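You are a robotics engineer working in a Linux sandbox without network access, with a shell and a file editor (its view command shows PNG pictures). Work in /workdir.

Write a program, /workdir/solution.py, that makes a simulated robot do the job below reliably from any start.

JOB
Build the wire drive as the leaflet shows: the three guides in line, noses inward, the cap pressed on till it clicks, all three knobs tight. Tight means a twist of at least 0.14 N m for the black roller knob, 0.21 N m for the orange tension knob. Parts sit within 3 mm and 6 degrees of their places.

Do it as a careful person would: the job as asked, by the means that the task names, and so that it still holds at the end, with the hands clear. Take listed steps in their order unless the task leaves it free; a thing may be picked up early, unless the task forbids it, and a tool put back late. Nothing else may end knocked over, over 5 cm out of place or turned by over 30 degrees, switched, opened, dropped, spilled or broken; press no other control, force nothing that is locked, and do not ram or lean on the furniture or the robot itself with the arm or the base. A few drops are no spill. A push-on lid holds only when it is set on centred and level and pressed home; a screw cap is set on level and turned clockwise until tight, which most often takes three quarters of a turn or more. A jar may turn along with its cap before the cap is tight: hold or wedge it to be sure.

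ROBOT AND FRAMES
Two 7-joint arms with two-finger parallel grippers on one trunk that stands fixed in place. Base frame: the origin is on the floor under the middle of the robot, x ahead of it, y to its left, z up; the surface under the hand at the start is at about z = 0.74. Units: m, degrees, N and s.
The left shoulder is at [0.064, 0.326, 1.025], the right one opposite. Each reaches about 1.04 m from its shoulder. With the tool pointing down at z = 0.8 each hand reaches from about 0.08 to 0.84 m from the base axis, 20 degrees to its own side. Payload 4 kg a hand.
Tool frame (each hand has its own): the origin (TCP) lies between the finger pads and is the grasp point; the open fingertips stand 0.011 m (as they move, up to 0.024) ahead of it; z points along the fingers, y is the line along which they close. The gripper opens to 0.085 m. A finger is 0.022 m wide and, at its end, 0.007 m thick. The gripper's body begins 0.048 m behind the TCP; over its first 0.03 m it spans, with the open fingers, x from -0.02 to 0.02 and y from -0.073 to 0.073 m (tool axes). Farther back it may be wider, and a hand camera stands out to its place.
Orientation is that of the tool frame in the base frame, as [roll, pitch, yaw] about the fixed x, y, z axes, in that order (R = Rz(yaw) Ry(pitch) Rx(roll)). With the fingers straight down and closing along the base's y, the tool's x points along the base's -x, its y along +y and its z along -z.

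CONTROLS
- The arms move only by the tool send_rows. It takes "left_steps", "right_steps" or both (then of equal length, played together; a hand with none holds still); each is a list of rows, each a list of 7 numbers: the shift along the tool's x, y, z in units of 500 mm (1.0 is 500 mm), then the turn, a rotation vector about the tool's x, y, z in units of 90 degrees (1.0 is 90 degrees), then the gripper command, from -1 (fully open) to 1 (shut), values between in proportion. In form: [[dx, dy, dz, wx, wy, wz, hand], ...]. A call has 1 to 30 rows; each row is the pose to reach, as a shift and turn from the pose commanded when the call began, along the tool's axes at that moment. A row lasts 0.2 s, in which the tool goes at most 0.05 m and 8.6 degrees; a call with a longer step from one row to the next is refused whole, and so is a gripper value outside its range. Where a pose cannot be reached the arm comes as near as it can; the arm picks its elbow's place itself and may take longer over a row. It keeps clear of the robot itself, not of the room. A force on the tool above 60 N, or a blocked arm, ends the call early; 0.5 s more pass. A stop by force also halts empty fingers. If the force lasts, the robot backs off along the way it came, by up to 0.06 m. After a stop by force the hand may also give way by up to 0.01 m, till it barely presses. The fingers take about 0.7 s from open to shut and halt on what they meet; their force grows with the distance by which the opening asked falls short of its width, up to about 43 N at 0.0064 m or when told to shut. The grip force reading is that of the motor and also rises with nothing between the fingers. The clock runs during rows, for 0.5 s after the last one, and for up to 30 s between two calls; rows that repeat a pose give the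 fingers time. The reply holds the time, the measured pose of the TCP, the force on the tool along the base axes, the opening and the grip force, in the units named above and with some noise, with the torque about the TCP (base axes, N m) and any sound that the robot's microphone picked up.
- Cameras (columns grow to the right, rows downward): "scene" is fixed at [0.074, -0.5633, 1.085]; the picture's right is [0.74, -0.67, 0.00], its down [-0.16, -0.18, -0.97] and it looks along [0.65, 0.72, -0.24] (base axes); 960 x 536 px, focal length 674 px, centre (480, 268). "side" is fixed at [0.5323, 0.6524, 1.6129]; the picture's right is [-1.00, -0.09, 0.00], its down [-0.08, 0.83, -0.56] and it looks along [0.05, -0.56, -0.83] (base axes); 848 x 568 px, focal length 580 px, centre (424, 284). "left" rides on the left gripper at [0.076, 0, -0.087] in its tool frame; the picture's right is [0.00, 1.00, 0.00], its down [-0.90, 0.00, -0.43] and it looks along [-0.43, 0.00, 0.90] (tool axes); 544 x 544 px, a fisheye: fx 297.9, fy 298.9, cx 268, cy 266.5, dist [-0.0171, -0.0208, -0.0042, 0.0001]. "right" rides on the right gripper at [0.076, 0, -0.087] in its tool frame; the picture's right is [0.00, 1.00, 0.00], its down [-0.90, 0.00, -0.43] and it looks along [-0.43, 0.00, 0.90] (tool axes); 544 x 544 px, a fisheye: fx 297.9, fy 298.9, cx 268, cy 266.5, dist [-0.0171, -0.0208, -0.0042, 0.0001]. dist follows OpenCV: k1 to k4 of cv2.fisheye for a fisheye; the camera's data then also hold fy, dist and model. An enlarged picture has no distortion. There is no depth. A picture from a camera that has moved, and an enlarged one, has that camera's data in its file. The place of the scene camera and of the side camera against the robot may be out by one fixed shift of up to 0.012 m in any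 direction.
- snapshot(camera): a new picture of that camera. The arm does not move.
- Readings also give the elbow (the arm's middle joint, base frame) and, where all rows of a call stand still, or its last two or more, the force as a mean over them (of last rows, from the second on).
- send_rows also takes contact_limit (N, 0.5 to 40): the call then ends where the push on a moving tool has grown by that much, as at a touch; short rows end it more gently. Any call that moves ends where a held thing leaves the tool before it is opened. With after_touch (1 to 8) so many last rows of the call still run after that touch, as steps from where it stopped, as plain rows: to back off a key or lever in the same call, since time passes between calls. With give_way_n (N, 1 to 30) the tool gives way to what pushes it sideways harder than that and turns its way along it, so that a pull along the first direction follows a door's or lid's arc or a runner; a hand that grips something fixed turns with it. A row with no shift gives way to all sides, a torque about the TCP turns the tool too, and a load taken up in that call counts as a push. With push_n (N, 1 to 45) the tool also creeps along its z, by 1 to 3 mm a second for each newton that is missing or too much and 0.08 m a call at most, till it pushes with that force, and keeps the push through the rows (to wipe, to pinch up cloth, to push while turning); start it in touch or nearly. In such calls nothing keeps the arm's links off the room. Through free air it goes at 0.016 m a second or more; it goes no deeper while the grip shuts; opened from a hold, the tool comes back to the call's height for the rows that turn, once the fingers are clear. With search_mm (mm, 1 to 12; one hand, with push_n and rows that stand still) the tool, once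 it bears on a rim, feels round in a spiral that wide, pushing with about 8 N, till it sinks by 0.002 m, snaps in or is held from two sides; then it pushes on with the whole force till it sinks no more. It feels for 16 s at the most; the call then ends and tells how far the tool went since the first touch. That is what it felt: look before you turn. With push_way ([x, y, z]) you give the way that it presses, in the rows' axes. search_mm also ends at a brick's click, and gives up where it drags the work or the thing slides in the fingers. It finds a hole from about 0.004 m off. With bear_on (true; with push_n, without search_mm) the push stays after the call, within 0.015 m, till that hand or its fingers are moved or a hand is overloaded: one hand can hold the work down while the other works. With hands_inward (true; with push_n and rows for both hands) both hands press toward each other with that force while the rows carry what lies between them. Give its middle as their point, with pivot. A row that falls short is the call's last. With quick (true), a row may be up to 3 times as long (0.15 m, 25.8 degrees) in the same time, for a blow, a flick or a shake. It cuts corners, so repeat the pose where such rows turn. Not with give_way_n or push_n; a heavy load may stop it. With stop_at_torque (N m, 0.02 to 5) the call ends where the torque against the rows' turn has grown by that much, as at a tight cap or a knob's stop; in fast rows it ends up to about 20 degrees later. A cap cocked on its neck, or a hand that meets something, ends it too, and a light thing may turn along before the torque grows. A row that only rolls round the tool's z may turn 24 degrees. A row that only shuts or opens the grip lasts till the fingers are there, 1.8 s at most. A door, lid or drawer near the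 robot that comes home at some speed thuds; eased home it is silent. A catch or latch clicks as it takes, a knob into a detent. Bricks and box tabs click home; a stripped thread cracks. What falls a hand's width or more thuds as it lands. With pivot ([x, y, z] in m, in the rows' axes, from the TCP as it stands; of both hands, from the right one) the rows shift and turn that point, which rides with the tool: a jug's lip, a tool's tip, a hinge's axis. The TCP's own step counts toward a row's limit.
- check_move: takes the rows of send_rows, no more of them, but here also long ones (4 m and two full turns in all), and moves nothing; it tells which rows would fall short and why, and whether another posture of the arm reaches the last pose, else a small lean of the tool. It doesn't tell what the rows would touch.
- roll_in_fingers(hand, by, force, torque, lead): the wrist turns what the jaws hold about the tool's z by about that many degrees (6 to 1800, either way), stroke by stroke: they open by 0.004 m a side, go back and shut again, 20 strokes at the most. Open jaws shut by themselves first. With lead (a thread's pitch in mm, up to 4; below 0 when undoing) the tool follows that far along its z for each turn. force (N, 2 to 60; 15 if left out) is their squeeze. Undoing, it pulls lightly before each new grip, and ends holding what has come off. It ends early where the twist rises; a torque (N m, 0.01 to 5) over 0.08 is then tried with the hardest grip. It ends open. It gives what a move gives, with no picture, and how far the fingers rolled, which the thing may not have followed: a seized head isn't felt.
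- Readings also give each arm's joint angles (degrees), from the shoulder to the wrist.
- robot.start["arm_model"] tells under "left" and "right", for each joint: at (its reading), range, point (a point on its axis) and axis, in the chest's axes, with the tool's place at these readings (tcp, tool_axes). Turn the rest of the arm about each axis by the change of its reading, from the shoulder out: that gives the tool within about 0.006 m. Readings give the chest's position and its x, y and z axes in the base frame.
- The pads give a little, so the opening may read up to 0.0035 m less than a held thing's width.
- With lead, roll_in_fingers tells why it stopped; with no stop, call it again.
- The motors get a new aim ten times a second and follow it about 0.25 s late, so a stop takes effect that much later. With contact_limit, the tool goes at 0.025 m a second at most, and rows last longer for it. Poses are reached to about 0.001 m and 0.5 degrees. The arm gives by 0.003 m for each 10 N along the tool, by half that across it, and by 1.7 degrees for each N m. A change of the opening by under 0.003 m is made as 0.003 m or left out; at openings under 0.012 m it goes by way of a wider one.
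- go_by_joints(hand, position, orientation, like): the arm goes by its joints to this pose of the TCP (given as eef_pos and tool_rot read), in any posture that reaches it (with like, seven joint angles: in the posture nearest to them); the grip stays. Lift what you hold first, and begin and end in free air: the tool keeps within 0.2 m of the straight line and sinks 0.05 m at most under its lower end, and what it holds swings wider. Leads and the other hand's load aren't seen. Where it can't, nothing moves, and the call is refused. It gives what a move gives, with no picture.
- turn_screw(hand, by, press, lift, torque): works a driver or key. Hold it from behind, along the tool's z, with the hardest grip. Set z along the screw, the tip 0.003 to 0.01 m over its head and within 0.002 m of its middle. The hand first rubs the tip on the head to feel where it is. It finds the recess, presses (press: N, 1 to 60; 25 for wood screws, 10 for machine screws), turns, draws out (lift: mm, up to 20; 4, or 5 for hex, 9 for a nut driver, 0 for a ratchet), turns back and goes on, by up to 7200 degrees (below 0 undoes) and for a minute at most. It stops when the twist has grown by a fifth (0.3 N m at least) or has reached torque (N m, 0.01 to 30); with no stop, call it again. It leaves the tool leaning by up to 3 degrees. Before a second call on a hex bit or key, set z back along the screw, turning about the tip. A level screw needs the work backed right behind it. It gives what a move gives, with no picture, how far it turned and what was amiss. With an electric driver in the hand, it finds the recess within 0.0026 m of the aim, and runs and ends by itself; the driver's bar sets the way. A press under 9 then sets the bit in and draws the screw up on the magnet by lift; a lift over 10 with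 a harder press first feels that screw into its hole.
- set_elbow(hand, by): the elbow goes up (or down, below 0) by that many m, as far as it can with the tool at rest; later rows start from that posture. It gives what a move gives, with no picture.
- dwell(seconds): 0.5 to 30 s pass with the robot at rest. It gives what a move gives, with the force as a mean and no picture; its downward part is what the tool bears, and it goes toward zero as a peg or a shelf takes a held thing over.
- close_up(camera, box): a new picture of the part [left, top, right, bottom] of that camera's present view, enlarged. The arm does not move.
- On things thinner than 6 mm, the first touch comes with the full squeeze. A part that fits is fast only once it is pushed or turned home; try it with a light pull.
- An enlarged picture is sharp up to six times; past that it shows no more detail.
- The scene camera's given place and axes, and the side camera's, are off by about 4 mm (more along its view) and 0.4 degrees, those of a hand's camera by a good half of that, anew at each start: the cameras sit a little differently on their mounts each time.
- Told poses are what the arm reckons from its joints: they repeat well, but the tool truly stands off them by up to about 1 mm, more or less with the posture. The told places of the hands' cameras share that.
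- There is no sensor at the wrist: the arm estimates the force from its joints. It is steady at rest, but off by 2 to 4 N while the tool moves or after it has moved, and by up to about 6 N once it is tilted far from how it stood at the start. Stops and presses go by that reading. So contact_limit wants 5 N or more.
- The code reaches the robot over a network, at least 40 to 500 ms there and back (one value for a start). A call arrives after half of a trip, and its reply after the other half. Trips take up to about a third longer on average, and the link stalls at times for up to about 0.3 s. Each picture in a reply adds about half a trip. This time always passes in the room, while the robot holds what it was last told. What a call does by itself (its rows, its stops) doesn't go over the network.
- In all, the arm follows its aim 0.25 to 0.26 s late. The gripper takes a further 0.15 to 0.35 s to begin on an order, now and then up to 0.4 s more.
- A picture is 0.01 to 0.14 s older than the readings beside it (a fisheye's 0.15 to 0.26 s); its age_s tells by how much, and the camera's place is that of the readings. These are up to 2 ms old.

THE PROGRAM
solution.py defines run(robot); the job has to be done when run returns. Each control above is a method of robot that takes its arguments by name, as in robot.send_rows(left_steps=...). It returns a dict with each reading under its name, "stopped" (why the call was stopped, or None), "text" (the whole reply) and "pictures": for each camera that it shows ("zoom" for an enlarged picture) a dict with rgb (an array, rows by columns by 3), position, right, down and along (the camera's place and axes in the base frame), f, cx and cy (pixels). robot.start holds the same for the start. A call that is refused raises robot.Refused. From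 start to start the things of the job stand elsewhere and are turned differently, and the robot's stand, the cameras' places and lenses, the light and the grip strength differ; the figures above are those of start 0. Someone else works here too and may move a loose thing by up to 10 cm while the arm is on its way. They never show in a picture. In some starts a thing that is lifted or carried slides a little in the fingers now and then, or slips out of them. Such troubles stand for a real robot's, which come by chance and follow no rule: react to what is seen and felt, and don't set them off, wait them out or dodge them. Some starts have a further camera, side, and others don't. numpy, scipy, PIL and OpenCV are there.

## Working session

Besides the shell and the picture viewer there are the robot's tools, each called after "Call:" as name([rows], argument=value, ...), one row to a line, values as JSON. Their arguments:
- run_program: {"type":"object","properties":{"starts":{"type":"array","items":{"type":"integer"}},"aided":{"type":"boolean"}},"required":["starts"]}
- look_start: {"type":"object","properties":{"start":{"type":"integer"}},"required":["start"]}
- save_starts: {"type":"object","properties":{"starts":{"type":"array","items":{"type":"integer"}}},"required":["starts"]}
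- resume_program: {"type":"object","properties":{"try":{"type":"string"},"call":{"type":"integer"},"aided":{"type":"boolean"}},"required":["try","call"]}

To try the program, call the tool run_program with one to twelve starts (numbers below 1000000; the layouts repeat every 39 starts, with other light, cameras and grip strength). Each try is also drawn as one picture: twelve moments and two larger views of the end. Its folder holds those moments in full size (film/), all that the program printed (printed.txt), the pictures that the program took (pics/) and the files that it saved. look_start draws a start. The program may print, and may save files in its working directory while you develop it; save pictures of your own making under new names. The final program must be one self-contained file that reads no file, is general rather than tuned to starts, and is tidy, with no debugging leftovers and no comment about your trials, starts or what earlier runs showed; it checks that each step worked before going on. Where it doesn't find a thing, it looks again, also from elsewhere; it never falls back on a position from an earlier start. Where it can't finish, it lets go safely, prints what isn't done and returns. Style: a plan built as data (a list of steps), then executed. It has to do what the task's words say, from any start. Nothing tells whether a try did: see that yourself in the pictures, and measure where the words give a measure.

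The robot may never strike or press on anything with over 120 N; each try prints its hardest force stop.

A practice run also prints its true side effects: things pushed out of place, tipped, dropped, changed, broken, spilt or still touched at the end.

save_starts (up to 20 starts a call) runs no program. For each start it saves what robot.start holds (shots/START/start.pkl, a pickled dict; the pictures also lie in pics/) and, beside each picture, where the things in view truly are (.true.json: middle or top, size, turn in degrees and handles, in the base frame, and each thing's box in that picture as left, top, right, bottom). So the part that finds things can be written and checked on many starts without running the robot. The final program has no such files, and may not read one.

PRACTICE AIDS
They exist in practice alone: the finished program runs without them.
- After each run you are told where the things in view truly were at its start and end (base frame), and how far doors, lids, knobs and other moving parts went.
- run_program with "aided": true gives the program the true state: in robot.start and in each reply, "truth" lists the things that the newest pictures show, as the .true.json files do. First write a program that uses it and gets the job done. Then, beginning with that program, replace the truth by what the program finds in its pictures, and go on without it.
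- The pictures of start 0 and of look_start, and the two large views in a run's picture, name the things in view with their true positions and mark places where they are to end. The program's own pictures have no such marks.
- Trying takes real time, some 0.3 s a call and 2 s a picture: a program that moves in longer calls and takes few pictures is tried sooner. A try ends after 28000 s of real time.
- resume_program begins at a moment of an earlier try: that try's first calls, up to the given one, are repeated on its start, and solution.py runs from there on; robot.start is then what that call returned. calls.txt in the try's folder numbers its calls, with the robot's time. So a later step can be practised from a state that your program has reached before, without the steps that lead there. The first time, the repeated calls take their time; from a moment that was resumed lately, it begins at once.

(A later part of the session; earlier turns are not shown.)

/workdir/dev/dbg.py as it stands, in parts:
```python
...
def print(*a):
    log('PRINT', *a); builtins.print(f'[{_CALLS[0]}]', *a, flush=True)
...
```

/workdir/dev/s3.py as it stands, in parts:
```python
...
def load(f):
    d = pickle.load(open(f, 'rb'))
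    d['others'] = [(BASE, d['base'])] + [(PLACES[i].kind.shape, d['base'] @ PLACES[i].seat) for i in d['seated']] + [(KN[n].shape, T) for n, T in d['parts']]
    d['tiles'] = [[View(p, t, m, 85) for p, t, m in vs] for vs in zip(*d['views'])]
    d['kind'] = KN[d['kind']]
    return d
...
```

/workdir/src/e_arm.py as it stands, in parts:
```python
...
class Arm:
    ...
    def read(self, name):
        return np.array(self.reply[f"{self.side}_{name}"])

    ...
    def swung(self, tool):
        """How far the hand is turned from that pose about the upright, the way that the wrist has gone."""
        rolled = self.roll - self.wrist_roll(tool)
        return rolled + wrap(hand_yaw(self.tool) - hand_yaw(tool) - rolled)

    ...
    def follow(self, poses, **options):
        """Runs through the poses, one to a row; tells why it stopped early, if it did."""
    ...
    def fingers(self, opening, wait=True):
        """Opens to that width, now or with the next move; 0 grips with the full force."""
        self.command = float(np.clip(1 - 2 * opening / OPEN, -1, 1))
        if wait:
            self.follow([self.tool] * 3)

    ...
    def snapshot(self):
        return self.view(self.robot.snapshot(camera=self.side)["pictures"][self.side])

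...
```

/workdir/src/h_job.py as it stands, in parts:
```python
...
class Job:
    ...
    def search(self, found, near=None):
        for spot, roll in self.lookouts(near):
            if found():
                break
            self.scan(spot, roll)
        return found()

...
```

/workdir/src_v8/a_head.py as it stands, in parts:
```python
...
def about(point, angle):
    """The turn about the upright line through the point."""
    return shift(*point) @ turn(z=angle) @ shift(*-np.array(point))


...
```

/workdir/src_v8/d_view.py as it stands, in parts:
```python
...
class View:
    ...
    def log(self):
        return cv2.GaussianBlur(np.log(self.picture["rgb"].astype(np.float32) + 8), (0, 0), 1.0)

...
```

```bash
cd /workdir && cat > dev/knobstats.py <<'EOF'
import glob,re,os
import numpy as np
for d in sorted(glob.glob('/workdir/runs/02[5-9]_start*')+glob.glob('/workdir/runs/03*_start*')):
    if not os.path.exists(d+'/log.txt'): continue
    L=open(d+'/log.txt').read().split('\n')
    cur=None
    for l in L:
        m=re.search(r'REACH (.* knob) (\w+) (-?\d+)',l)
        if m: cur=[os.path.basename(d),m[1][:6],m[3]]; n=0
        if cur is None: continue
        if 'roll_in_fingers' in l:
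            cur.append('R'+re.search(r"rolled': ([\d.]+)",l)[1][:-2]+('!' if 'twist' in l else ''))
        m=re.search(r'stroke (\S+) (\S+) (.*)',l)
        if m:
            r=re.search(r'row (\d+)',m[3])
            cur.append('s%d'%(float(m[1])-float(m[2]))+('!'+r[1] if r else ''))
        m=re.search(r'knob \[(.*)\]$',l)
        if m:
            v=[float(x) for x in m[1].split()]; cur.append('z%.1f/%.0f'%(v[2],v[5]))
        if 'holds_fast' in l:
            cur.append(l.split()[-1][0])
            if l.endswith('True'): print(' '.join(cur)); cur=None
EOF
python3 dev/knobstats.py > /tmp/ks.txt; wc -l /tmp/ks.txt; grep -v "^\S* \S* 0 " /tmp/ks.txt; grep "^\S* \S* 0 " /tmp/ks.txt | grep orange | tail -30
```

```text
103 /tmp/ks.txt
027_start156 black  0 R970 R910 R95! z-0.2/14 s33!3 z-0.1/12 T
027_start156 black  0 R970 R720 R296! z-0.2/-11 s33!4 z-0.3/-14 T
027_start156 orange 10 s135 s135 s135 s135 s135 s135 s135 s135 s135 s135 s135 s135 s135 s135 s135 z2.5/-7 s27 z2.5/16 F s135 z2.7/14 s27 z2.1/-12 F s135 z2.2/-0 s27 z2.0/-6 F s135 z1.3/-0 s27 z1.4/9 F s135!28 z0.9/-3 s27 z0.6/6 F s135 z0.5/17 s27 z0.4/2 F s135 z0.2/6 s27 z0.0/-15 F s135!3 z0.2/-15 s27!3 z0.0/-16 T
027_start157 black  0 R1000 R720 R270! z-0.6/0 s33!10 z-0.5/0 T
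027_start157 black  0 R980 R720 R270! z-0.7/-0 s33!12 z-0.4/-3 T
027_start158 black  0 R980 R720 R270! z-0.6/3 s33!4 z-0.5/1 T
027_start158 black  0 R980 R720 R296! z-0.4/1 s33!7 z-0.4/1 T
027_start159 black  0 R990 R720 R270! z-0.1/5 s33!10 z0.0/0 T
027_start159 black  0 R990 R720 R270! z-0.0/2 s33!3 z-0.1/0 T
027_start161 black  0 R990 R720 R270! z-0.4/4 s33!6 z-0.5/1 T
027_start161 black  0 R990 R900 R95! z-0.4/3 s33!13 z-0.4/-0 T
027_start162 black  0 R1000 R900 R71! z-0.7/4 s33!3 z-0.6/2 T
027_start162 black  0 R990 R900 R95! z-0.5/6 s33!5 z-0.3/7 T
027_start163 black  0 R990 R720 R271! z-0.8/2 s33!15 z-0.7/-0 T
027_start163 black  0 R1000 R900 R104! z-0.8/-2 s33!4 z-0.7/-2 T
027_start165 black  0 R1000 R900 R69! z-0.3/1 s33!26 z-0.3/1 T
027_start165 black  0 R1000 R720 R244! z-0.6/1 s33!3 z-0.6/0 T
027_start169 black  0 R980 R730 R270! z-0.5/3 s33!8 z-0.6/3 T
027_start169 black  0 R980 R900 R95! z-0.2/1 s33!3 z-0.3/1 T
027_start170 black  0 R1010 R900 R71! z-0.7/1 s33!2 z-0.7/1 T
027_start170 black  0 R1010 R900 R71! z-0.7/1 s33!3 z-0.3/2 T
027_start171 black  0 R1020 R720 R245! z-0.4/2 s33!3 z-0.3/1 T
027_start171 black  0 R1020 R720 R220! z-0.5/6 s33!3 z-0.5/5 T
027_start174 black  0 R980 R720 R399! z-0.9/2 s33!4 z-0.7/-0 T
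027_start174 black  0 R990 R900 R95! z-0.8/3 s33!3 z-0.9/2 T
030_start236 black  0 R980 R900 R95! z-0.5/3 s33!6 z-0.4/-0 T
030_start236 black  0 R980 R900 R95! z-0.3/1 s33!13 z-0.6/-2 T
030_start237 black  0 R990 R720 R270! z-0.5/-9 s33!3 z-0.4/-11 T
030_start237 black  0 R990 R720 R270! z-1.3/1 s33!3 z-0.1/0 T
030_start238 black  0 R980 R720 R270! z-0.7/4 s33!5 z-0.7/1 T
030_start238 black  0 R990 R720 R270! z-0.5/3 s33!3 z-0.6/1 T
030_start240 black  0 R1010 R710 R245! z-0.5/0 s33!3 z-0.5/0 T
030_start240 black  0 R990 R900 R82! z-0.6/3 s33!8 z-0.5/3 T
030_start241 black  0 R990 R900 R71! z-0.5/4 s33!10 z-0.5/-1 T
030_start241 black  0 R1000 R900 R72! z-0.5/6 s33!3 z-0.5/7 T
030_start243 black  0 R1000 R710 R270! z-0.2/1 s33!4 z0.1/-0 T
030_start243 black  0 R1000 R720 R270! z-0.7/3 s33!16 z-0.5/-0 T
030_start245 black  0 R1010 R900 R71! z-0.4/0 s33!26 z-0.5/0 T
030_start245 black  0 R990 R710 R296! z-1.0/2 s33!14 z-0.6/-0 T
030_start247 black  0 R980 R730 R270! z-0.1/2 s33!6 z-0.2/2 T
030_start247 black  0 R980 R720 R271! z-0.0/7 s33!5 z-0.2/7 T
030_start249 black  0 R1020 R720 R245! z-0.3/6 s33!13 z-0.4/0 T
030_start249 black  0 R1020 R900 R71! z-0.7/9 s33!3 z-0.3/9 T
030_start251 black  0 R970 R720 R296! z-0.6/7 s33!8 z-0.6/2 T
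030_start251 black  0 R990 R720 R271! z-0.7/2 s33!3 z-0.5/-0 T
030_start253 black  0 R990 R900 R71! z-0.5/3 s33!3 z-0.5/2 T
030_start253 black  0 R970 R720 R296! z-0.5/1 s33!10 z-0.3/-2 T
031_start234 black  0 R970 R730 R270! z-0.4/2 s33!11 z-0.4/0 T
031_start234 black  0 R980 R710 R271! z-1.0/2 s33!4 z-1.0/-1 T
031_start234 orange 10 s135 s135 s135 s135 s135 s135 s135 s135 s135 s135 s135 s135 s135 s135 s135 z2.0/-10 s26!4 z2.3/-12 T
031_start273 black  0 R980 R900 R95! z-0.4/3 s33!27 z-0.4/0 T
031_start273 black  0 R970 R900 R95! z-0.5/1 s33!3 z-0.4/-1 T
031_start273 orange 10 s135 s135 s135 s135 s135 s135 s135 s135 s135 s135 s135 s135 s135 s135 s135 z1.1/-4 s27 z1.0/4 F s135 z0.6/-8 s27 z0.9/2 F s135 z0.6/-16 s27 z-0.1/-6 F s135!29 z-0.3/-13 s27!6 z-0.1/-15 T
031_start274 black  0 R1000 R900 R95! z-0.2/-1 s33!8 z-0.5/-1 T
031_start274 black  0 R980 R900 R96! z-0.4/3 s33!6 z-0.5/3 T
031_start278 black  0 R1000 R710 R270! z-0.3/3 s33!3 z-0.2/1 T
031_start278 black  0 R990 R720 R270! z-0.4/5 s33!10 z-0.5/1 T
031_start281 black  0 R980 R890 R95! z-0.5/7 s33 z-0.6/7 T
031_start281 black  0 R990 R720 R260! z-0.5/3 s33!7 z-0.8/3 T
031_start283 black  0 R990 R720 R270! z-0.5/3 s33!3 z-0.6/4 T
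031_start283 black  0 R1000 R900 R71! z-0.5/2 s33!4 z-0.5/0 T
031_start285 black  0 R1030 R740 R193! z-0.3/3 s33!13 z-0.2/-0 T
031_start285 black  0 R1010 R720 R244! z-0.2/4 s33!5 z-0.3/1 T
031_start286 black  0 R990 R720 R296! z-0.6/-13 s33!3 z1.6/-15 T
031_start286 black  0 R980 R900 R96! z1.6/-10 s33!9 z1.5/-11 T
031_start287 black  0 R1010 R900 R71! z-0.6/3 s33!3 z-0.6/2 T
031_start287 black  0 R1010 R900 R71! z-0.8/5 s33!3 z-0.6/5 T
031_start289 black  0 R980 R720 R270! z-0.7/2 s33!3 z-0.7/0 T
031_start289 black  0 R990 R720 R270! z-0.9/2 s33!3 z-0.9/1 T
031_start290 black  0 R970 R900 R95! z-0.8/3 s33!3 z-0.8/2 T
031_start290 black  0 R990 R720 R271! z-0.8/2 s33!4 z-0.9/-0 T
031_start291 black  0 R980 R720 R295! z-0.8/2 s33!8 z-0.9/2 T
031_start291 black  0 R990 R720 R399! z-1.1/4 s33!13 z-0.9/3 T
027_start157 orange 0 R990 R720 R296! z1.3/-17 s27!3 z1.3/-17 T
027_start158 orange 0 R990 R730 R296! z0.2/15 s27!11 z-0.2/13 T
027_start159 orange 0 R960 R720 R321! z0.5/-14 s27!17 z0.4/13 F R0! z1.6/11 s27!4 z1.8/11 T
027_start161 orange 0 R1000 R720 R295! z-0.3/-18 s27!15 z-0.2/12 F R1! z1.3/10 s27!5 z1.2/9 T
027_start162 orange 0 R1000 R900 R95! z1.9/-18 s27!3 z0.2/17 T
027_start165 orange 0 R970 R720 R312! z-0.5/15 s27!11 z-0.2/12 T
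027_start169 orange 0 R1010 R890 R95! z0.0/18 s26!3 z1.6/17 T
027_start170 orange 0 R970 R900 R125! z0.2/-15 s27!17 z-0.0/16 F R1! z-0.1/15 s27!10 z-0.5/15 T
027_start171 orange 0 R990 R720 R296! z0.3/-18 s27!3 z0.3/17 T
027_start174 orange 0 R990 R910 R95! z-0.9/-14 s27!10 z-0.9/17 T
030_start236 orange 0 R1000 R720 R270! z-0.0/-12 s27!11 z-0.4/-14 T
030_start237 orange 0 R960 R720 R322! z-0.1/6 s27!5 z-0.1/5 T
030_start238 orange 0 R980 R720 R295! z-0.8/-16 s27!5 z-0.6/-16 T
030_start240 orange 0 R1000 R900 R95! z-0.1/14 s27 z-0.4/13 T
030_start241 orange 0 R1010 R720 R270! z-0.0/14 s27!3 z-0.1/14 T
030_start243 orange 0 R970 R710 R321! z-0.6/-17 s27!14 z-0.5/14 F R0! z-0.5/11 s27!7 z-0.6/11 T
030_start245 orange 0 R980 R900 R119! z-0.3/17 s27!28 z-0.3/15 T
030_start247 orange 0 R1000 R900 R95! z-0.0/18 s27!3 z0.2/16 T
030_start249 orange 0 R1000 R710 R270! z-0.1/14 s27!22 z-0.1/13 T
030_start251 orange 0 R970 R720 R311! z-0.8/13 s27!9 z-0.9/12 T
031_start274 orange 0 R990 R900 R96! z-0.4/16 s27!28 z-0.3/15 T
031_start278 orange 0 R1000 R720 R295! z-0.6/-17 s26!4 z-0.3/-17 T
031_start281 orange 0 R990 R900 R119! z0.0/18 s27!12 z0.1/18 T
031_start283 orange 0 R990 R720 R296! z-0.1/-15 s27!10 z-0.2/-15 T
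031_start285 orange 0 R1020 R720 R244! z0.1/13 s27!21 z0.2/12 T
031_start286 orange 0 R990 R720 R295! z-0.8/14 s27!9 z-2.1/12 T
031_start287 orange 0 R970 R730 R296! z-0.3/-17 s27!3 z-0.6/18 T
031_start289 orange 0 R1000 R720 R270! z-0.6/17 s27!3 z-0.4/16 T
031_start290 orange 0 R960 R730 R322! z-0.3/-14 s26!16 z-0.3/18 T
031_start291 orange 0 R1000 R720 R296! z0.1/-18 s27!7 z-0.1/17 T
```

```bash
cd /workdir && ls dev; ls shots | tr '\n' ' '; cat build.sh; grep -n "REACH orange" -B12 -A8 runs/031_start234/log.txt | cut -c1-220; sed -n 680,700p runs/031_start234/calls.txt | cut -c1-160; sed -n 748,762p runs/031_start234/calls.txt | cut -c1-200; grep -l "resume" dev/*.py | head
```

```text
aid.py
c1.py
dbg.py
drops.py
ed.py
flip.py
g1.py
g1b.py
g2.py
geo.py
inject.py
judge.py
k1.py
k2.py
k3.py
k4.py
k5.py
k6.py
k7.py
knobstats.py
lib.py
m1.py
q.py
s1.py
s2.py
s3.py
s4.py
s4b.py
s5.py
s6.py
s7.py
s8.py
s9.py
short.py
st.py
t1.py
t1r.py
t2.py
t3.py
t4.py
t5.py
t6.py
t7.py
tile.py
topple.py
u1.py
u2.py
x1.py
x2.py
x3.py
x4.py
x5.py
x6.py
xlib.py
z1.py
0 1 10 11 12 13 14 15 16 17 18 19 2 3 4 5 6 7 8 9 #!/bin/bash
cd /workdir; cat src/*.py "$@" > solution.py; python3 -m py_compile solution.py
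305-[665 1240s]   take orange tension knob 0.81 105 [-0.4  -0.97 -0.    0.    0.    0.27] depth 0.89 v0665_take
306-[665 1240s]   gripped 28.4 42.0 [ 0.11  0.68 -0.14  0.46 -0.19 -0.27] ('true', array([-1.15,  0.07, 25.98]), 0)
307-[669 1246s]   base sight_base 0.81 [ 0.68 -0.14 -0.    0.    0.   -0.16] v0669_base
308-[670 1246s]   hold-fit [ 0.01 -0.03 -0.18  0.05 -0.2  -0.06] depth 0.74 0.72 28.4 v0670_hold ('true', array([-2.13,  0.71, 25.42]), 1)
309-[670 1246s]   hold-fit [-0.    0.05 -0.16 -0.07 -0.19 -0.12] depth 0.71 0.72 28.4 v0670_hold ('true', array([-2.13,  0.71, 25.42]), 1)
310-[677 1253s]   move {'contact_limit': 10} [ 0.4  -0.09  3.72 -0.18 -0.34 -0.03] [-1.4  1.6  2.1] 
311-[678 1253s]   hold-fit [ 0.01 -0.03 -0.23  0.11 -0.27 -0.28] depth 1.15 0.68 28.4 v0678_hold ('true', array([-2.85,  1.4 , 25.99]), 0)
312-[678 1253s]   hold-fit [-0.01  0.06 -0.19 -0.02 -0.25 -0.39] depth 1.08 0.68 28.4 v0678_hold ('true', array([-2.85,  1.4 , 25.99]), 0)
313-[678 1253s]   leeway [-55, 80]
314-[682 1263s]   base sight_base 0.69 [-0.52 -0.71 -0.   -0.    0.    0.1 ] v0682_base
315-[683 1263s]   check_seat orange tension knob 0.75 101 [ -0.38   0.83   0.    -0.     0.   -18.35] depth -1.75 v0683_check_seat
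316-[688 1269s]   base sight_base 0.84 [ 0.84  0.59 -0.   -0.    0.   -0.08] v0688_base
317:[688 1269s] REACH orange tension knob right 10 16.12
318-[690 1272s]   move {'contact_limit': 8} [ 0.01  0.17  0.58 -0.22 -0.07  0.03] [-0.3  2.1 -3.2] 
319-[690 1272s]   leeway [-55, 80]
320-[694 1289s]   stroke 80.0 -55.0 
321-[694 1289s]   leeway [-55, 80]
322-[698 1305s]   stroke 80.0 -55.0 
323-[698 1305s]   leeway [-55, 80]
324-[702 1321s]   stroke 80.0 -55.0 
325-[702 1321s]   leeway [-55, 80]
680 1261.9 s send_rows
681 1263.0 s send_rows
682 1263.1 s close_up
683 1263.4 s close_up
684 1264.8 s send_rows
685 1267.2 s send_rows
686 1268.0 s send_rows
687 1268.7 s send_rows
688 1268.8 s close_up
689 1269.7 s send_rows
690 1271.7 s send_rows
691 1275.0 s send_rows
692 1276.6 s send_rows
693 1287.1 s send_rows
694 1289.3 s send_rows
695 1294.2 s send_rows
696 1296.0 s send_rows
697 1303.0 s send_rows
698 1304.9 s send_rows
699 1309.9 s send_rows
700 1311.6 s send_rows
748 1501.1 s send_rows
749 1507.6 s send_rows
750 1509.6 s send_rows
751 1509.7 s close_up
752 1512.2 s send_rows
753 1513.9 s send_rows
754 1515.5 s send_rows
755 1517.5 s send_rows
756 1517.6 s close_up
757 1518.9 s send_rows
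758 1520.5 s send_rows
759 1521.8 s send_rows
760 1523.2 s send_rows
761 1527.8 s send_rows
762 1528.5 s send_rows
```

```bash
cd /workdir && cat dev/short.py | head -30; grep -n "CAL" runs/031_start234/log.txt; cat > dev/r1.py <<'EOF'


def run(robot):
    import pickle
    s0 = pickle.load(open('/workdir/shots/0/start.pkl', 'rb'))
    class R:
        start = s0; Refused = robot.Refused
        def __getattr__(s, n): return getattr(robot, n)
    job = Job(R())
    arm = job.arms[1]; job.active = arm
    arm.reply = robot.dwell(seconds=0.5)
    arm.command = 1 - 2 * 36.5 / 85
    def truth(name):
        r = robot.snapshot(camera='right')
        return [t for t in r['truth'] if name in t['name']]
    print(truth('tension'), truth('base'))
    t = truth('tension')[0]
    axis = np.array(t['centre']) * 1000
    tool = arm.tool
    print('tool', tool[:3, 3], 'axis', axis, arm.read('joint angles'))
    def swing(a, n, **k):
        start = arm.swung(tool)
        r = arm.follow([about(axis, x) @ tool for x in np.linspace(start, a, n + 1)[1:]], **k)
        print('  swing', round(start, 1), '->', round(arm.swung(tool), 1), (r or '')[:30], arm.read('ft_torque'), arm.read('contact_force'), arm.opening)
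    def tell():
        t = truth('tension')[0]; print('knob', t['centre'], t['yaw'], t['tilt'])
    for a, b in ((0, -27), (0, -27), (90, -40), (90, -40), (90, -40), (90, -40), (90, -40), (90, -40), (90, -40), (90, -40), (0, -27), (0, -27)):
        swing(a, 2 + int(abs(a - arm.swung(tool)) / 7))
        arm.fingers(0); print('  gripped', arm.read('ft_torque'), arm.read('contact_force'), arm.opening); tell()
        swing(b, 30, stop_at_torque=0.37); tell()
        arm.fingers(36.5); tell()
EOF
./build.sh dev/r1.py
```

```text
# ---- only the first steps (development only)
PLAN = PLAN[:3]
_LEFT = {0: 1, 1: 2, 2: 1}
_carry2 = Job.carry
def _carry_again(self, tool):
    n = len(self.seated)
    if _RNG[0] is None: _RNG[0] = np.random.default_rng(int(self.arms[0].lens['rgb'].sum()))
    if _LEFT.get(n) and sys._getframe(1).f_code.co_name == 'insert':
        _LEFT[n] -= 1
        arm, kind, _, held = self.load
        low = _RNG[0].random() < 0.4
        arm.rise(25 if low else tool[2, 3] - arm.tool[2, 3])
        way = tool[:2, 3] - arm.tool[:2, 3]
        share = 0 if low else _RNG[0].choice([0.0, _RNG[0].uniform(0, 0.5), _RNG[0].uniform(0, 0.9)])
        if share:
            arm.move(shift(*share * way) @ arm.tool, 35)
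        log('INJECT', kind.name, float(share), arm.tool[:3, 3], 'base', self.base[:2, 3])
        arm.fingers(arm.opening + 6, wait=False)
        Arm.follow(arm, arm.line(shift(*unit(way) * min(30 if low else 80, (1 - share) * norm(way)), 30 * low) @ arm.tool, 15 if low else 25))
        arm.fingers(0)
        _LOST[:] = [kind.name, 2]
        raise Trouble('injected drop')
    return _carry(self, tool)
Job.carry = _carry_again
31:[68 108s] CAL right [ 2.76 -1.77  1.68 -0.17 -0.11  0.13]
36:[88 138s] CAL left [-3.11 -1.32 -0.39  0.12 -0.1  -0.1 ]
```

Call:
resume_program(try="031_start234", call=756, aided=true)

```text
start 234: the program ran to its end; ended at 1687 s after 88 calls; force stops 0; side effects: none; picture: runs/032_start234/film.png
truly, at the start (base frame, m): wire drive base middle [0.666, -0.014, 0.798], turned -94.0 degrees; brass pinion middle [0.51, 0.032, 0.745], turned -146.0 degrees; white centre guide middle [0.775, 0.318, 0.755], turned 168.0 degrees; black drive gear middle [0.541, 0.387, 0.751], turned 64.0 degrees; grooved feed roller middle [0.693, 0.195, 0.746], turned -167.0 degrees; geared pressure roller middle [0.526, -0.102, 0.751], turned 46.0 degrees; black drive gear middle [0.795, 0.183, 0.751], turned 169.0 degrees; grooved feed roller middle [0.893, 0.296, 0.746], turned 134.0 degrees; geared pressure roller middle [0.84, -0.114, 0.751], turned -112.0 degrees; blue inlet guide middle [0.501, 0.085, 0.756], turned 29.0 degrees; brass outlet guide middle [0.452, 0.14, 0.756], turned 155.0 degrees; red pressure bridge middle [0.603, 0.158, 0.75], turned 50.0 degrees; yellow shaft cap middle [0.728, 0.335, 0.748], turned -28.0 degrees; black roller knob middle [0.558, 0.271, 0.751], turned 37.0 degrees; black roller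 knob middle [0.695, 0.464, 0.751], turned 161.0 degrees; orange tension knob middle [0.522, -0.233, 0.757], turned -10.0 degrees
truly, at the end (base frame, m): wire drive base middle [0.668, -0.014, 0.798], turned -94.0 degrees; brass pinion middle [0.63, -0.011, 0.823], turned -146.0 degrees; white centre guide middle [0.665, -0.013, 0.833], turned 88.0 degrees; black drive gear middle [0.648, 0.018, 0.829], turned 31.0 degrees; grooved feed roller middle [0.648, 0.018, 0.834], turned -151.0 degrees; geared pressure roller middle [0.688, 0.015, 0.829], turned 87.0 degrees; black drive gear middle [0.643, -0.042, 0.829], turned 122.0 degrees; grooved feed roller middle [0.643, -0.042, 0.834], turned -84.0 degrees; geared pressure roller middle [0.683, -0.045, 0.829], turned -140.0 degrees; blue inlet guide middle [0.67, 0.049, 0.834], turned -94.0 degrees; brass outlet guide middle [0.661, -0.075, 0.834], turned 86.0 degrees; red pressure bridge middle [0.702, -0.016, 0.851], turned -95.0 degrees; yellow shaft cap middle [0.63, -0.011, 0.837], turned -63.0 degrees; black roller knob middle [0.648, 0.018, 0.852], turned -5.0 degrees; black roller knob middle [0.643, -0.042, 0.852], turned -95.0 degrees; orange tension knob middle [0.717, -0.017, 0.866], turned 63.0 degrees
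1   0.05] [-4.3 -0.1  0.3] 28.7
knob [0.717, -0.017, 0.867] -128.0 0
  swing 89.8 -> -40.0  [-0.37  0.27  0.06] [-8.6 -0.1 -1.6] 28.7
knob [0.717, -0.017, 0.867] 102.0 0
knob [0.717, -0.017, 0.867] 102.0 0
  swing -39.9 -> 89.8  [-0.07 -0.12 -0.06] [-0.3 -0.7 -0.2] 36.4
  gripped [-0.24  0.11 -0.09] [-7.3 -1.5  2.2] 28.400000000000002
knob [0.717, -0.017, 0.867] 103.0 0
  swing 89.9 -> -39.6  [-0.48  0.56  0.26] [-7.8 -0.6  6.3] 28.400000000000002
knob [0.717, -0.017, 0.866] -26.0 0
knob [0.717, -0.017, 0.866] -26.0 0
  swing -39.7 -> 89.8  [-0.3   0.33  0.11] [-0.1  1.1 -1.4] 37.199999999999996
  gripped [-0.22  0.37  0.  ] [-8.1 -1.2  0.8] 28.7
knob [0.717, -0.017, 0.866] -24.0 0
  swing 89.9 -> -39.8  [-0.54  0.5   0.09] [-9.8  0.  -2.8] 28.7
knob [0.717, -0.017, 0.866] -153.0 0
knob [0.717, -0.017, 0.866] -153.0 0
  swing -39.9 -> 89.9  [-0.13 -0.09 -0.03] [-3.6  1.6 -1. ] 37.199999999999996
  gripped [-0.23 -0.02  0.02] [-10.6  -0.4   0.4] 28.7
knob [0.717, -0.017, 0.866] -141.0 0
  swing 89.9 -> -40.0  [-0.51  0.28  0.15] [-11.   -1.1   4.6] 28.400000000000002
knob [0.717, -0.017, 0.866] 94.0 0
knob [0.717, -0.017, 0.866] 94.0 0
  swing -40.0 -> 89.5  [-0.21  0.1  -0.02] [-2.5  0.3 -1.3] 37.6
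  gripped [-0.12  0.33  0.06] [-11.1  -2.8  -0.2] 28.7
knob [0.717, -0.017, 0.866] 97.0 0
  swing 90.1 -> 50.6 stopped in row 10 (right hand) [-0.32  0.22 -0.24] [ 0.4  1.1 -1.2] 28.1
knob [0.717, -0.017, 0.866] 67.0 0
knob [0.717, -0.017, 0.866] 67.0 0
  swing 51.2 -> 90.0  [-0.26 -0.11 -0.05] [-0.7  0.5 -1.2] 37.199999999999996
  gripped [-0.3  -0.09  0.02] [ 2.5  2.7 -1.2] 28.7
knob [0.717, -0.017, 0.866] 67.0 0
  swing 89.9 -> 77.5 stopped in row 4 (right hand): [-0.19 -0.21 -0.26] [-0.5 -0.2 -0.7] 28.400000000000002
knob [0.717, -0.017, 0.866] 65.0 0
knob [0.717, -0.017, 0.866] 65.0 0
  swing 78.1 -> -0.3  [-0.4   0.13  0.05] [ 1.2  2.1 -1. ] 37.199999999999996
  gripped [-0.23  0.12 -0.01] [-0.1  0.5 -0.8] 29.2
knob [0.717, -0.017, 0.866] 65.0 0
  swing -0.3 -> -9.5 stopped in row 12 (right hand) [-0.16  0.08  0.14] [ 2.2  0.7 -0.6] 28.400000000000002
knob [0.717, -0.017, 0.866] 65.0 0
knob [0.717, -0.017, 0.866] 65.0 0
  swing -9.5 -> 0.0  [-0.18 -0.12  0.14] [ 0.1  1.  -3.1] 37.199999999999996
  gripped [-0.38 -0.22  0.22] [ 0.7  1.5 -2.3] 29.2
knob [0.717, -0.017, 0.866] 65.0 0
  swing 0.0 -> -14.1 stopped in row 18 (right hand) [-0.1   0.2   0.09] [ 2.9  1.1 -1.7] 28.400000000000002
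knob [0.717, -0.017, 0.866] 63.0 0
knob [0.717, -0.017, 0.866] 63.0 0
```

```bash
cd /workdir && head -c 4500 runs/032_start234/printed.txt | cut -c1-600
```

```text
[{'name': 'orange tension knob', 'centre': [0.717, -0.017, 0.868], 'size': [0.029, 0.029, 0.034], 'yaw': -178.0, 'tilt': 0, 'foot_top_z': [0.851, 0.885]}] [{'name': 'wire drive base', 'centre': [0.668, -0.014, 0.798], 'size': [0.19, 0.135, 0.117], 'yaw': -94.0, 'tilt': 0, 'foot_top_z': [0.74, 0.857]}]
tool [721.4 -16.1 892.8] axis [717. -17. 868.] [ 27.8  59.8   1.9  37.6   3.3  72.2 -26.5]
  swing -0.0 -> -0.0  [-0.27 -0.18  0.02] [-1.4  1.7 -0.3] 36.7
  gripped [-0.28 -0.19  0.01] [-1.4  1.8  0. ] 29.2
knob [0.717, -0.017, 0.868] -178.0 0
  swing -0.0 -> -26.9  [-0.25 -0.14  0.08] [ 4.8  3.5 -3. ] 29.2
knob [0.717, -0.017, 0.868] 155.0 0
knob [0.717, -0.017, 0.868] 155.0 0
  swing -26.9 -> 0.1  [-0.3  -0.13 -0.03] [-1.9  1.6  0.7] 36.7
  gripped [-0.4  -0.07 -0.05] [-1.3  1.1  0.5] 29.2
knob [0.717, -0.017, 0.868] 155.0 0
  swing 0.1 -> -26.8  [-0.42  0.03  0.02] [-5.3  1.8  0.9] 28.7
knob [0.717, -0.017, 0.868] 130.0 0
knob [0.717, -0.017, 0.868] 130.0 0
  swing -26.8 -> 89.6  [-0.1   0.   -0.05] [-0.5  0.8 -2.8] 36.7
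  gripped [-0.08  0.09 -0.12] [-2.5  0.2 -1.3] 28.7
knob [0.717, -0.017, 0.868] 130.0 0
  swing 89.6 -> -39.7  [-0.05 -0.05  0.15] [-9.1 -1.9 -1.8] 28.400000000000002
knob [0.717, -0.017, 0.868] 3.0 0
knob [0.717, -0.017, 0.868] 3.0 0
  swing -39.8 -> 90.0  [-0.32  0.05 -0.07] [ 0.2  1.8 -0.1] 36.4
  gripped [-0.36 -0.05 -0.06] [-4.7  1.3  1.4] 29.2
knob [0.717, -0.017, 0.868] 2.0 0
  swing 89.9 -> -39.9  [-0.23  0.06  0.17] [-9.8 -0.1  1.9] 29.2
knob [0.717, -0.017, 0.867] -127.0 0
knob [0.717, -0.017, 0.867] -127.0 0
  swing -39.9 -> 89.7  [-0.12 -0.12  0.03] [-1.1  0.4 -1.5] 36.7
  gripped [-0.23  0.1   0.05] [-4.3 -0.1  0.3] 28.7
knob [0.717, -0.017, 0.867] -128.0 0
  swing 89.8 -> -40.0  [-0.37  0.27  0.06] [-8.6 -0.1 -1.6] 28.7
knob [0.717, -0.017, 0.867] 102.0 0
knob [0.717, -0.017, 0.867] 102.0 0
  swing -39.9 -> 89.8  [-0.07 -0.12 -0.06] [-0.3 -0.7 -0.2] 36.4
  gripped [-0.24  0.11 -0.09] [-7.3 -1.5  2.2] 28.400000000000002
knob [0.717, -0.017, 0.867] 103.0 0
  swing 89.9 -> -39.6  [-0.48  0.56  0.26] [-7.8 -0.6  6.3] 28.400000000000002
knob [0.717, -0.017, 0.866] -26.0 0
knob [0.717, -0.017, 0.866] -26.0 0
  swing -39.7 -> 89.8  [-0.3   0.33  0.11] [-0.1  1.1 -1.4] 37.199999999999996
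  gripped [-0.22  0.37  0.  ] [-8.1 -1.2  0.8] 28.7
knob [0.717, -0.017, 0.866] -24.0 0
  swing 89.9 -> -39.8  [-0.54  0.5   0.09] [-9.8  0.  -2.8] 28.7
knob [0.717, -0.017, 0.866] -153.0 0
knob [0.717, -0.017, 0.866] -153.0 0
  swing -39.9 -> 89.9  [-0.13 -0.09 -0.03] [-3.6  1.6 -1. ] 37.199999999999996
  gripped [-0.23 -0.02  0.02] [-10.6  -0.4   0.4] 28.7
knob [0.717, -0.017, 0.866] -141.0 0
  swing 89.9 -> -40.0  [-0.51  0.28  0.15] [-11.   -1.1   4.6] 28.400000000000002
knob [0.717, -0.017, 0.866] 94.0 0
knob [0.717, -0.017, 0.866] 94.0 0
  swing -40.0 -> 89.5  [-0.21  0.1  -0.02] [-2.5  0.3 -1.3] 37.6
  gripped [-0.12  0.33  0.06] [-11.1  -2.8  -0.2] 28.7
knob [0.717, -0.017, 0.866] 97.0 0
  swing 90.1 -> 50.6 stopped in row 10 (right hand) [-0.32  0.22 -0.24] [ 0.4  1.1 -1.2] 28.1
knob [0.717, -0.017, 0.866] 67.0 0
knob [0.717, -0.017, 0.866] 67.0 0
  swing 51.2 -> 90.0  [-0.26 -0.11 -0.05] [-0.7  0.5 -1.2] 37.199999999999996
  gripped [-0.3  -0.09  0.02] [ 2.5  2.7 -1.2] 28.7
knob [0.717, -0.017, 0.866] 67.0 0
  swing 89.9 -> 77.5 stopped in row 4 (right hand): [-0.19 -0.21 -0.26] [-0.5 -0.2 -0.7] 28.400000000000002
knob [0.717, -0.017, 0.866] 65.0 0
knob [0.717, -0.017, 0.866] 65.0 0
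  swing 78.1 -> -0.3  [-0.4   0.13  0.05] [ 1.2  2.1 -1. ] 37.199999999999996
  gripped [-0.23  0.12 -0.01] [-0.1  0.5 -0.8] 29.2
knob [0.717, -0.017, 0.866] 65.0 0
  swing -0.3 -> -9.5 stopped in row 12 (right hand) [-0.16  0.08  0.14] [ 2.2  0.7 -0.6] 28.400000000000002
knob [0.717, -0.017, 0.866] 65.0 0
knob [0.717, -0.017, 0.866] 65.0 0
  swing -9.5 -> 0.0  [-0.18 -0.12  0.14] [ 0.1  1.  -3.1] 37.199999999999996
  gripped [-0.38 -0.22  0.22] [ 0.7  1.5 -2.3] 29.2
knob [0.717, -0.017, 0.866] 65.0 0
  swing 0.0 -> -14.1 stopped in row 18 (right hand) [-0.1   0.2   0.09] [ 2.9  1.1 -1.7] 28.400000000000002
knob [0.717, -0.017, 0.866] 63.0 0
knob [0.717, -0.017, 0.866] 63.0 0
```

```bash
cd /workdir && cat > dev/insstats.py <<'EOF'
import glob,re,os,collections
import numpy as np
S=collections.defaultdict(list)
for d in sorted(glob.glob('/workdir/runs/02[5-9]_start*')+glob.glob('/workdir/runs/03[01]_start*')):
    if not os.path.exists(d+'/log.txt'): continue
    L=open(d+'/log.txt').read().split('\n')
    cur=None
    for i,l in enumerate(L):
        m=re.search(r'TAKE (.*?) \[',l)
        if m: cur=m[1]; n=0
        m=re.search(r"move {'contact_limit': 10} \[(.*?)\] \[(.*?)\](.*)",l)
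        if m and cur:
            z=float(m[1].split()[2])-2; n+=1
            if n==1: S[cur].append(z)
            if z>2 or n>1: print(os.path.basename(d),l.split()[0],cur,n,round(z,2),m[2],m[3][:20], '|', [x.split('PRINT')[1] for x in L[i:i+6] if 'PRINT' in x])
for k,v in S.items(): print(k,len(v),np.percentile(v,[0,5,25,50,75,95,100]).round(1))
EOF
python3 dev/insstats.py | cut -c1-200; grep -n "TAKE orange" -A28 runs/031_start286/log.txt | head -60 | cut -c1-260
```

```text
027_start157 [581 orange tension knob 1 2.8 1.  1.7 7.4   | []
027_start157 [583 orange tension knob 2 1.8 -0.1  2.2  7.8   | []
027_start163 [383 black roller knob 1 2.08 0.1 3.5 1.3   | []
027_start163 [385 black roller knob 2 -0.42 -1.6  1.4 11.5   | []
027_start163 [623 brass outlet guide 1 9.16  0.8 -0.6 -0.7  stopped in row 5 (r | []
027_start163 [625 brass outlet guide 2 -0.04 -0.2 -1.   2.8   | []
027_start165 [621 orange tension knob 1 2.03 4.3 2.3 5.8   | []
027_start165 [623 orange tension knob 2 1.83 -0.2  0.3  6.4   | []
027_start169 [193 white centre guide 1 13.02  0.3 -0.2  0.2  stopped in row 6 (r | []
027_start169 [195 white centre guide 2 -0.98 -0.1  0.1  1.9   | []
030_start240 [586 orange tension knob 1 2.14 -3.6 -2.   5.    | []
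030_start240 [588 orange tension knob 2 1.54 -0.8 -1.5  6.6   | []
030_start247 [169 white centre guide 1 13.3  1.3 -0.5  1.2  stopped in row 7 (r | []
030_start247 [171 white centre guide 2 -0.5  1.2 -1.3  5.1   | []
030_start249 [619 geared pressure roller 1 31.05 -1.1 -0.4 -0.3  stopped in row 6 (r | []
030_start249 [621 geared pressure roller 2 -0.45 -1.  -0.2  1.9   | []
030_start253 [607 red pressure bridge 1 6.99 -2.7  0.1 -2.4  stopped in row 10 ( | []
030_start253 [609 red pressure bridge 2 -0.51  6.4 -3.1  7.2   | []
031_start286 [765 orange tension knob 1 3.25 -6.8  2.4  8.7   | []
031_start286 [767 orange tension knob 2 3.05 -2.5 -2.4 15.6   | [' seat the orange tension knob: it does not go on']
031_start286 [814 orange tension knob 1 3.65 -9.7  6.8  6.    | []
031_start286 [816 orange tension knob 2 3.15 -1.6 -0.9  8.1   | [' seat the orange tension knob: it does not go on']
031_start286 [923 orange tension knob 1 2.3  1.8 -0.7  4.4   | []
031_start286 [925 orange tension knob 2 1.6  0.5 -0.5  5.9   | []
brass pinion 36 [-0.7 -0.5 -0.2 -0.1  0.   0.4  1.9]
white centre guide 36 [-0.6 -0.5 -0.4 -0.   0.1  4.6 13.3]
yellow shaft cap 36 [-1.3 -1.  -0.5 -0.3 -0.1  0.2  1.3]
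black drive gear 72 [-0.7 -0.5 -0.2 -0.1  0.1  0.5  1.7]
grooved feed roller 71 [-0.6 -0.5 -0.2 -0.1  0.1  0.4  1.9]
black roller knob 70 [-0.4 -0.3  0.1  0.3  0.5  1.   2.1]
geared pressure roller 70 [-0.9 -0.6 -0.2 -0.1  0.1  0.4 31. ]
blue inlet guide 35 [-1.2 -0.8 -0.3 -0.2 -0.   0.5  1.8]
brass outlet guide 35 [-0.6 -0.5 -0.2 -0.   0.2  0.9  9.2]
red pressure bridge 35 [-1.1 -0.7 -0.4 -0.2  0.1  0.5  7. ]
orange tension knob 35 [0.9 1.1 1.4 1.7 1.8 2.9 3.6]
328:[737 1442s] TAKE orange tension knob [516.1  -79.15] 0.08 right 0 Grip(heading=18, width=28.5, low=18, high=34, x=0.0, y=0.0, axial=False) rolls -111.47 104.56
329-[740 1446s]   take orange tension knob 0.88 106 [ 2.18 -2.1   0.    0.    0.   -0.11] depth -3.07 v0740_take
330-[742 1450s]   move {'contact_limit': 8} [ 0.12 -0.35 -1.06 -0.07 -0.21 -0.23] [-0.6  0.2  2.2] 
331-[749 1457s]   grasped 29.1 28.5
332-[750 1457s]   take orange tension knob 0.84 112 [-0.26  1.34 -0.   -0.   -0.    0.35] depth 0.29 v0750_take
333-[750 1457s]   gripped 29.1 31.7 [ 0.28 -1.24  0.24 -0.03 -0.31 -0.35] ('true', array([-0.68,  0.35, 24.8 ]), 0)
334-[757 1470s]   base sight_base 0.77 [ 0.46 -1.38  0.    0.    0.   -0.04] v0757_base
335-[758 1470s]   hold-fit [-0.01 -0.01 -0.12  0.03 -0.15  0.06] depth 0.33 0.91 29.1 v0758_hold ('true', array([-1.41, -0.3 , 25.1 ]), 1)
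336-[758 1470s]   hold-fit [-0.01 -0.01 -0.12  0.03 -0.15  0.06] depth 0.33 0.91 29.1 v0758_hold ('true', array([-1.41, -0.3 , 25.1 ]), 1)
337-[765 1478s]   move {'contact_limit': 10} [-0.38 -0.05  5.25  0.13 -0.06  0.26] [-6.8  2.4  8.7] 
338-[766 1495s]   call send_rows heard None None {} [ 625.9 -158.2  897.8] [  2.8  48.1 -31.4  67.5  26.4  69.7  87.6] : [310.0, -100.0]
339-the right tool went since the first touch: [-0.0013, 0.0008, -0.0003]
340-chest position: [-0.0002, 0.0003, 1.0248]
341-chest axes: [[1.0, 0.0, 0.0002], [0.0, 1.0, 0.0], [-0.0002, 0.0, 1.0]]
342-[767 1496s]   move {'contact_limit': 10} [ 0.1   0.2   5.05 -0.2  -0.24 -0.1 ] [-2.5 -2.4 15.6] 
343-[768 1496s]   hold-fit [ 0.05 -0.22  0.64  0.71  1.94 -0.48] depth -1.06 0.81 29.1 v0768_hold ('true', array([-1.29, -0.7 , 24.66]), 0)
344-[768 1496s]   hold-fit [ 0.05 -0.22  0.62  0.7   1.94 -0.48] depth -1.04 0.81 29.1 v0768_hold ('true', array([-1.29, -0.7 , 24.66]), 0)
345-[768 1496s] PRINT seat the orange tension knob: it does not go on
346-[768 1496s] FREE HAND [ 626.  -158.   897.6] 29.1 orange tension knob
347-[769 1498s] SET DOWN [521.13  10.59 781.8 ]
348-[773 1508s]   move {'contact_limit': 8} [ 0.27  0.01  2.1  -0.02  0.25 -0.15] [-2.1 -1.4  7.1] 
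349-[775 1512s] HUNT orange tension knob [array([520.09,   9.99, 740.11])]
350-[780 1516s]   identify [521.02  11.77] 956.0 [ 0.76 -0.53] NEW orange tension knob [('tension knob', 0.97, 92), ('centre guide', 0.16, 138)] 
351-[780 1516s] SCAN (array([520.09,   9.99]), 0) 1 True
352-[789 1535s]   fallen? orange tension knob [521.08  10.34 757.  ] 0.75 lean 0.57 [520.64  10.64 757.09] f0789_521_10 10 s
353-[789 1535s] EXAMINED orange tension knob 1 0.75 lean 0.57 [520.64  10.64 757.09] TRUE [(789, [521, 11, 757], 0)]
354-[789 1535s] HUNTED orange tension knob 0.0 [520.64  10.64 757.  ] TRUE [(789, [521, 11, 757], 0)]
355:[789 1535s] TAKE orange tension knob [520.64  10.64] 0.07 right 0 Grip(heading=18, width=28.5, low=18, high=34, x=0.0, y=0.0, axial=False) rolls -111.45 104.66
356-[792 1549s]   take orange tension knob 0.89 106 [ 0.35 -0.24  0.    0.    0.    0.11] depth -3.2 v0792_take
357-[794 1553s]   move {'contact_limit': 8} [ 0.21 -0.6  -0.06  0.21  0.37  0.15] [-0.5  0.5  3.2] 
358-[798 1558s]   grasped 28.3 28.5
359-[799 1558s]   take orange tension knob 0.81 112 [-0.21  0.65 -0.   -0.    0.   -0.44] depth 0.6 v0799_take
360-[799 1558s]   gripped 28.3 31.6 [ 0.14 -0.62  0.14 -0.03 -0.15  0.44] ('true', array([-0.89, -0.05, 24.7 ]), 0)
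361-[804 1568s]   base sight_base 0.78 [-0.36 -0.65  0.    0.   -0.   -0.23] v0804_base
362-[805 1568s]   hold-fit [-0.01  0.02 -0.14 -0.01 -0.17 -0.  ] depth 0.55 0.89 28.3 v0805_hold ('true', array([-0.36, -0.17, 25.1 ]), 0)
363-[805 1568s]   hold-fit [-0.01 -0.03 -0.14  0.08 -0.17  0.03] depth 0.55 0.89 28.3 v0805_hold ('true', array([-0.36, -0.17, 25.1 ]), 0)
364-[814 1578s]   move {'contact_limit': 10} [-0.81  0.86  5.65  0.    0.05 -0.21] [-9.7  6.8  6. ] 
365-[815 1585s]   call send_rows heard None stopped in row 3 (right hand): it sank and bears again, or is held from two sides; the commanded pose is now the measured one {} [ 626.1 -158.9  897.7] [  4.2  47.9 -28.7  66.8  24.6  70.1  87.3] 3, 1.0248]
366-chest axes: [[1.0, 0.0, 0.0], [0.0, 1.0, 0.0], [0.0, 0.0, 1.0]]
367-stopped in row 3 (right hand): it sank and bears again, or is held from two sides; the commanded pose is now the measured one
368-[816 1586s]   move {'contact_limit': 10} [ 0.    0.    5.15  0.05 -0.09  0.  ] [-1.6 -0.9  8.1] 
369-[817 1586s]   hold-fit [ 0.05 -0.13  0.77  0.42  2.    1.08] depth -0.86 0.83 28.3 v0817_hold ('true', array([-0.44, -0.01, 24.64]), 0)
370-[817 1586s]   hold-fit [ 0.06 -0.13  0.76  0.42  2.    1.08] depth -0.84 0.83 28.3 v0817_hold ('true', array([-0.44, -0.01, 24.64]), 0)
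371-[817 1586s] PRINT seat the orange tension knob: it does not go on
372-[817 1586s] FREE HAND [ 626.1 -158.9  897.6] 28.3 orange tension knob
373-[818 1588s] SET DOWN [520.56  30.29 781.7 ]
374-[819 1590s]   call send_rows heard None stopped in row 1 (right hand): the arm was blocked; the commanded pose is now the measured one {} [ 617.8 -162.3  902.7] [  4.2  48.4 -28.9  64.8  23.4  74.1  88.5] [-5.2  0.2 -3.1]
375-[819 1590s] PRINT seat the orange tension knob: the right hand was stopped in row 1 (right hand): the arm was blocked; the commanded pose is now the measured one
376-[819 1590s] FREE HAND [ 617.8 -162.3  902.7] 28.3 orange tension knob
377-[820 1591s] SET DOWN [520.47 110.43 781.7 ]
378-[821 1593s]   call send_rows heard None stopped in row 1 (right hand): the arm was blocked; the commanded pose is now the measured one {} [ 615.6 -164.6  907.9] [  4.4  49.4 -28.8  61.5  22.6  78.2  89.6] [-4.   0.  -4.9]
379-[821 1593s] PRINT seat the orange tension knob: the right hand was stopped in row 1 (right hand): the arm was blocked; the commanded pose is now the measured one
380-[821 1593s] FREE HAND [ 615.6 -164.6  907.9] 28.3 orange tension knob
381-[822 1594s] SET DOWN [580.56  70.29 781.7 ]
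382-[824 1599s] PRINT seat the orange tension knob: the right hand does not get to its pose
383-[824 1599s] FREE HAND [582.2  71.8 946.2] 28.3 orange tension knob
--
397:[850 1645s] TAKE orange tension knob [512.74 -39.01] 0.1 right 0 Grip(heading=18, width=28.5, low=18, high=34, x=0.0, y=0.0, axial=False) rolls 105.9 104.46
398-[853 1657s]   take orange tension knob 0.94 107 [ 0.53 -0.1   0.   -0.   -0.   -0.1 ] depth -0.37 v0853_take
399-[855 1661s]   move {'contact_limit': 8} [-0.07 -0.19 -0.16 -0.13 -0.15  0.07] [-0.6  0.7  1.3] 
```

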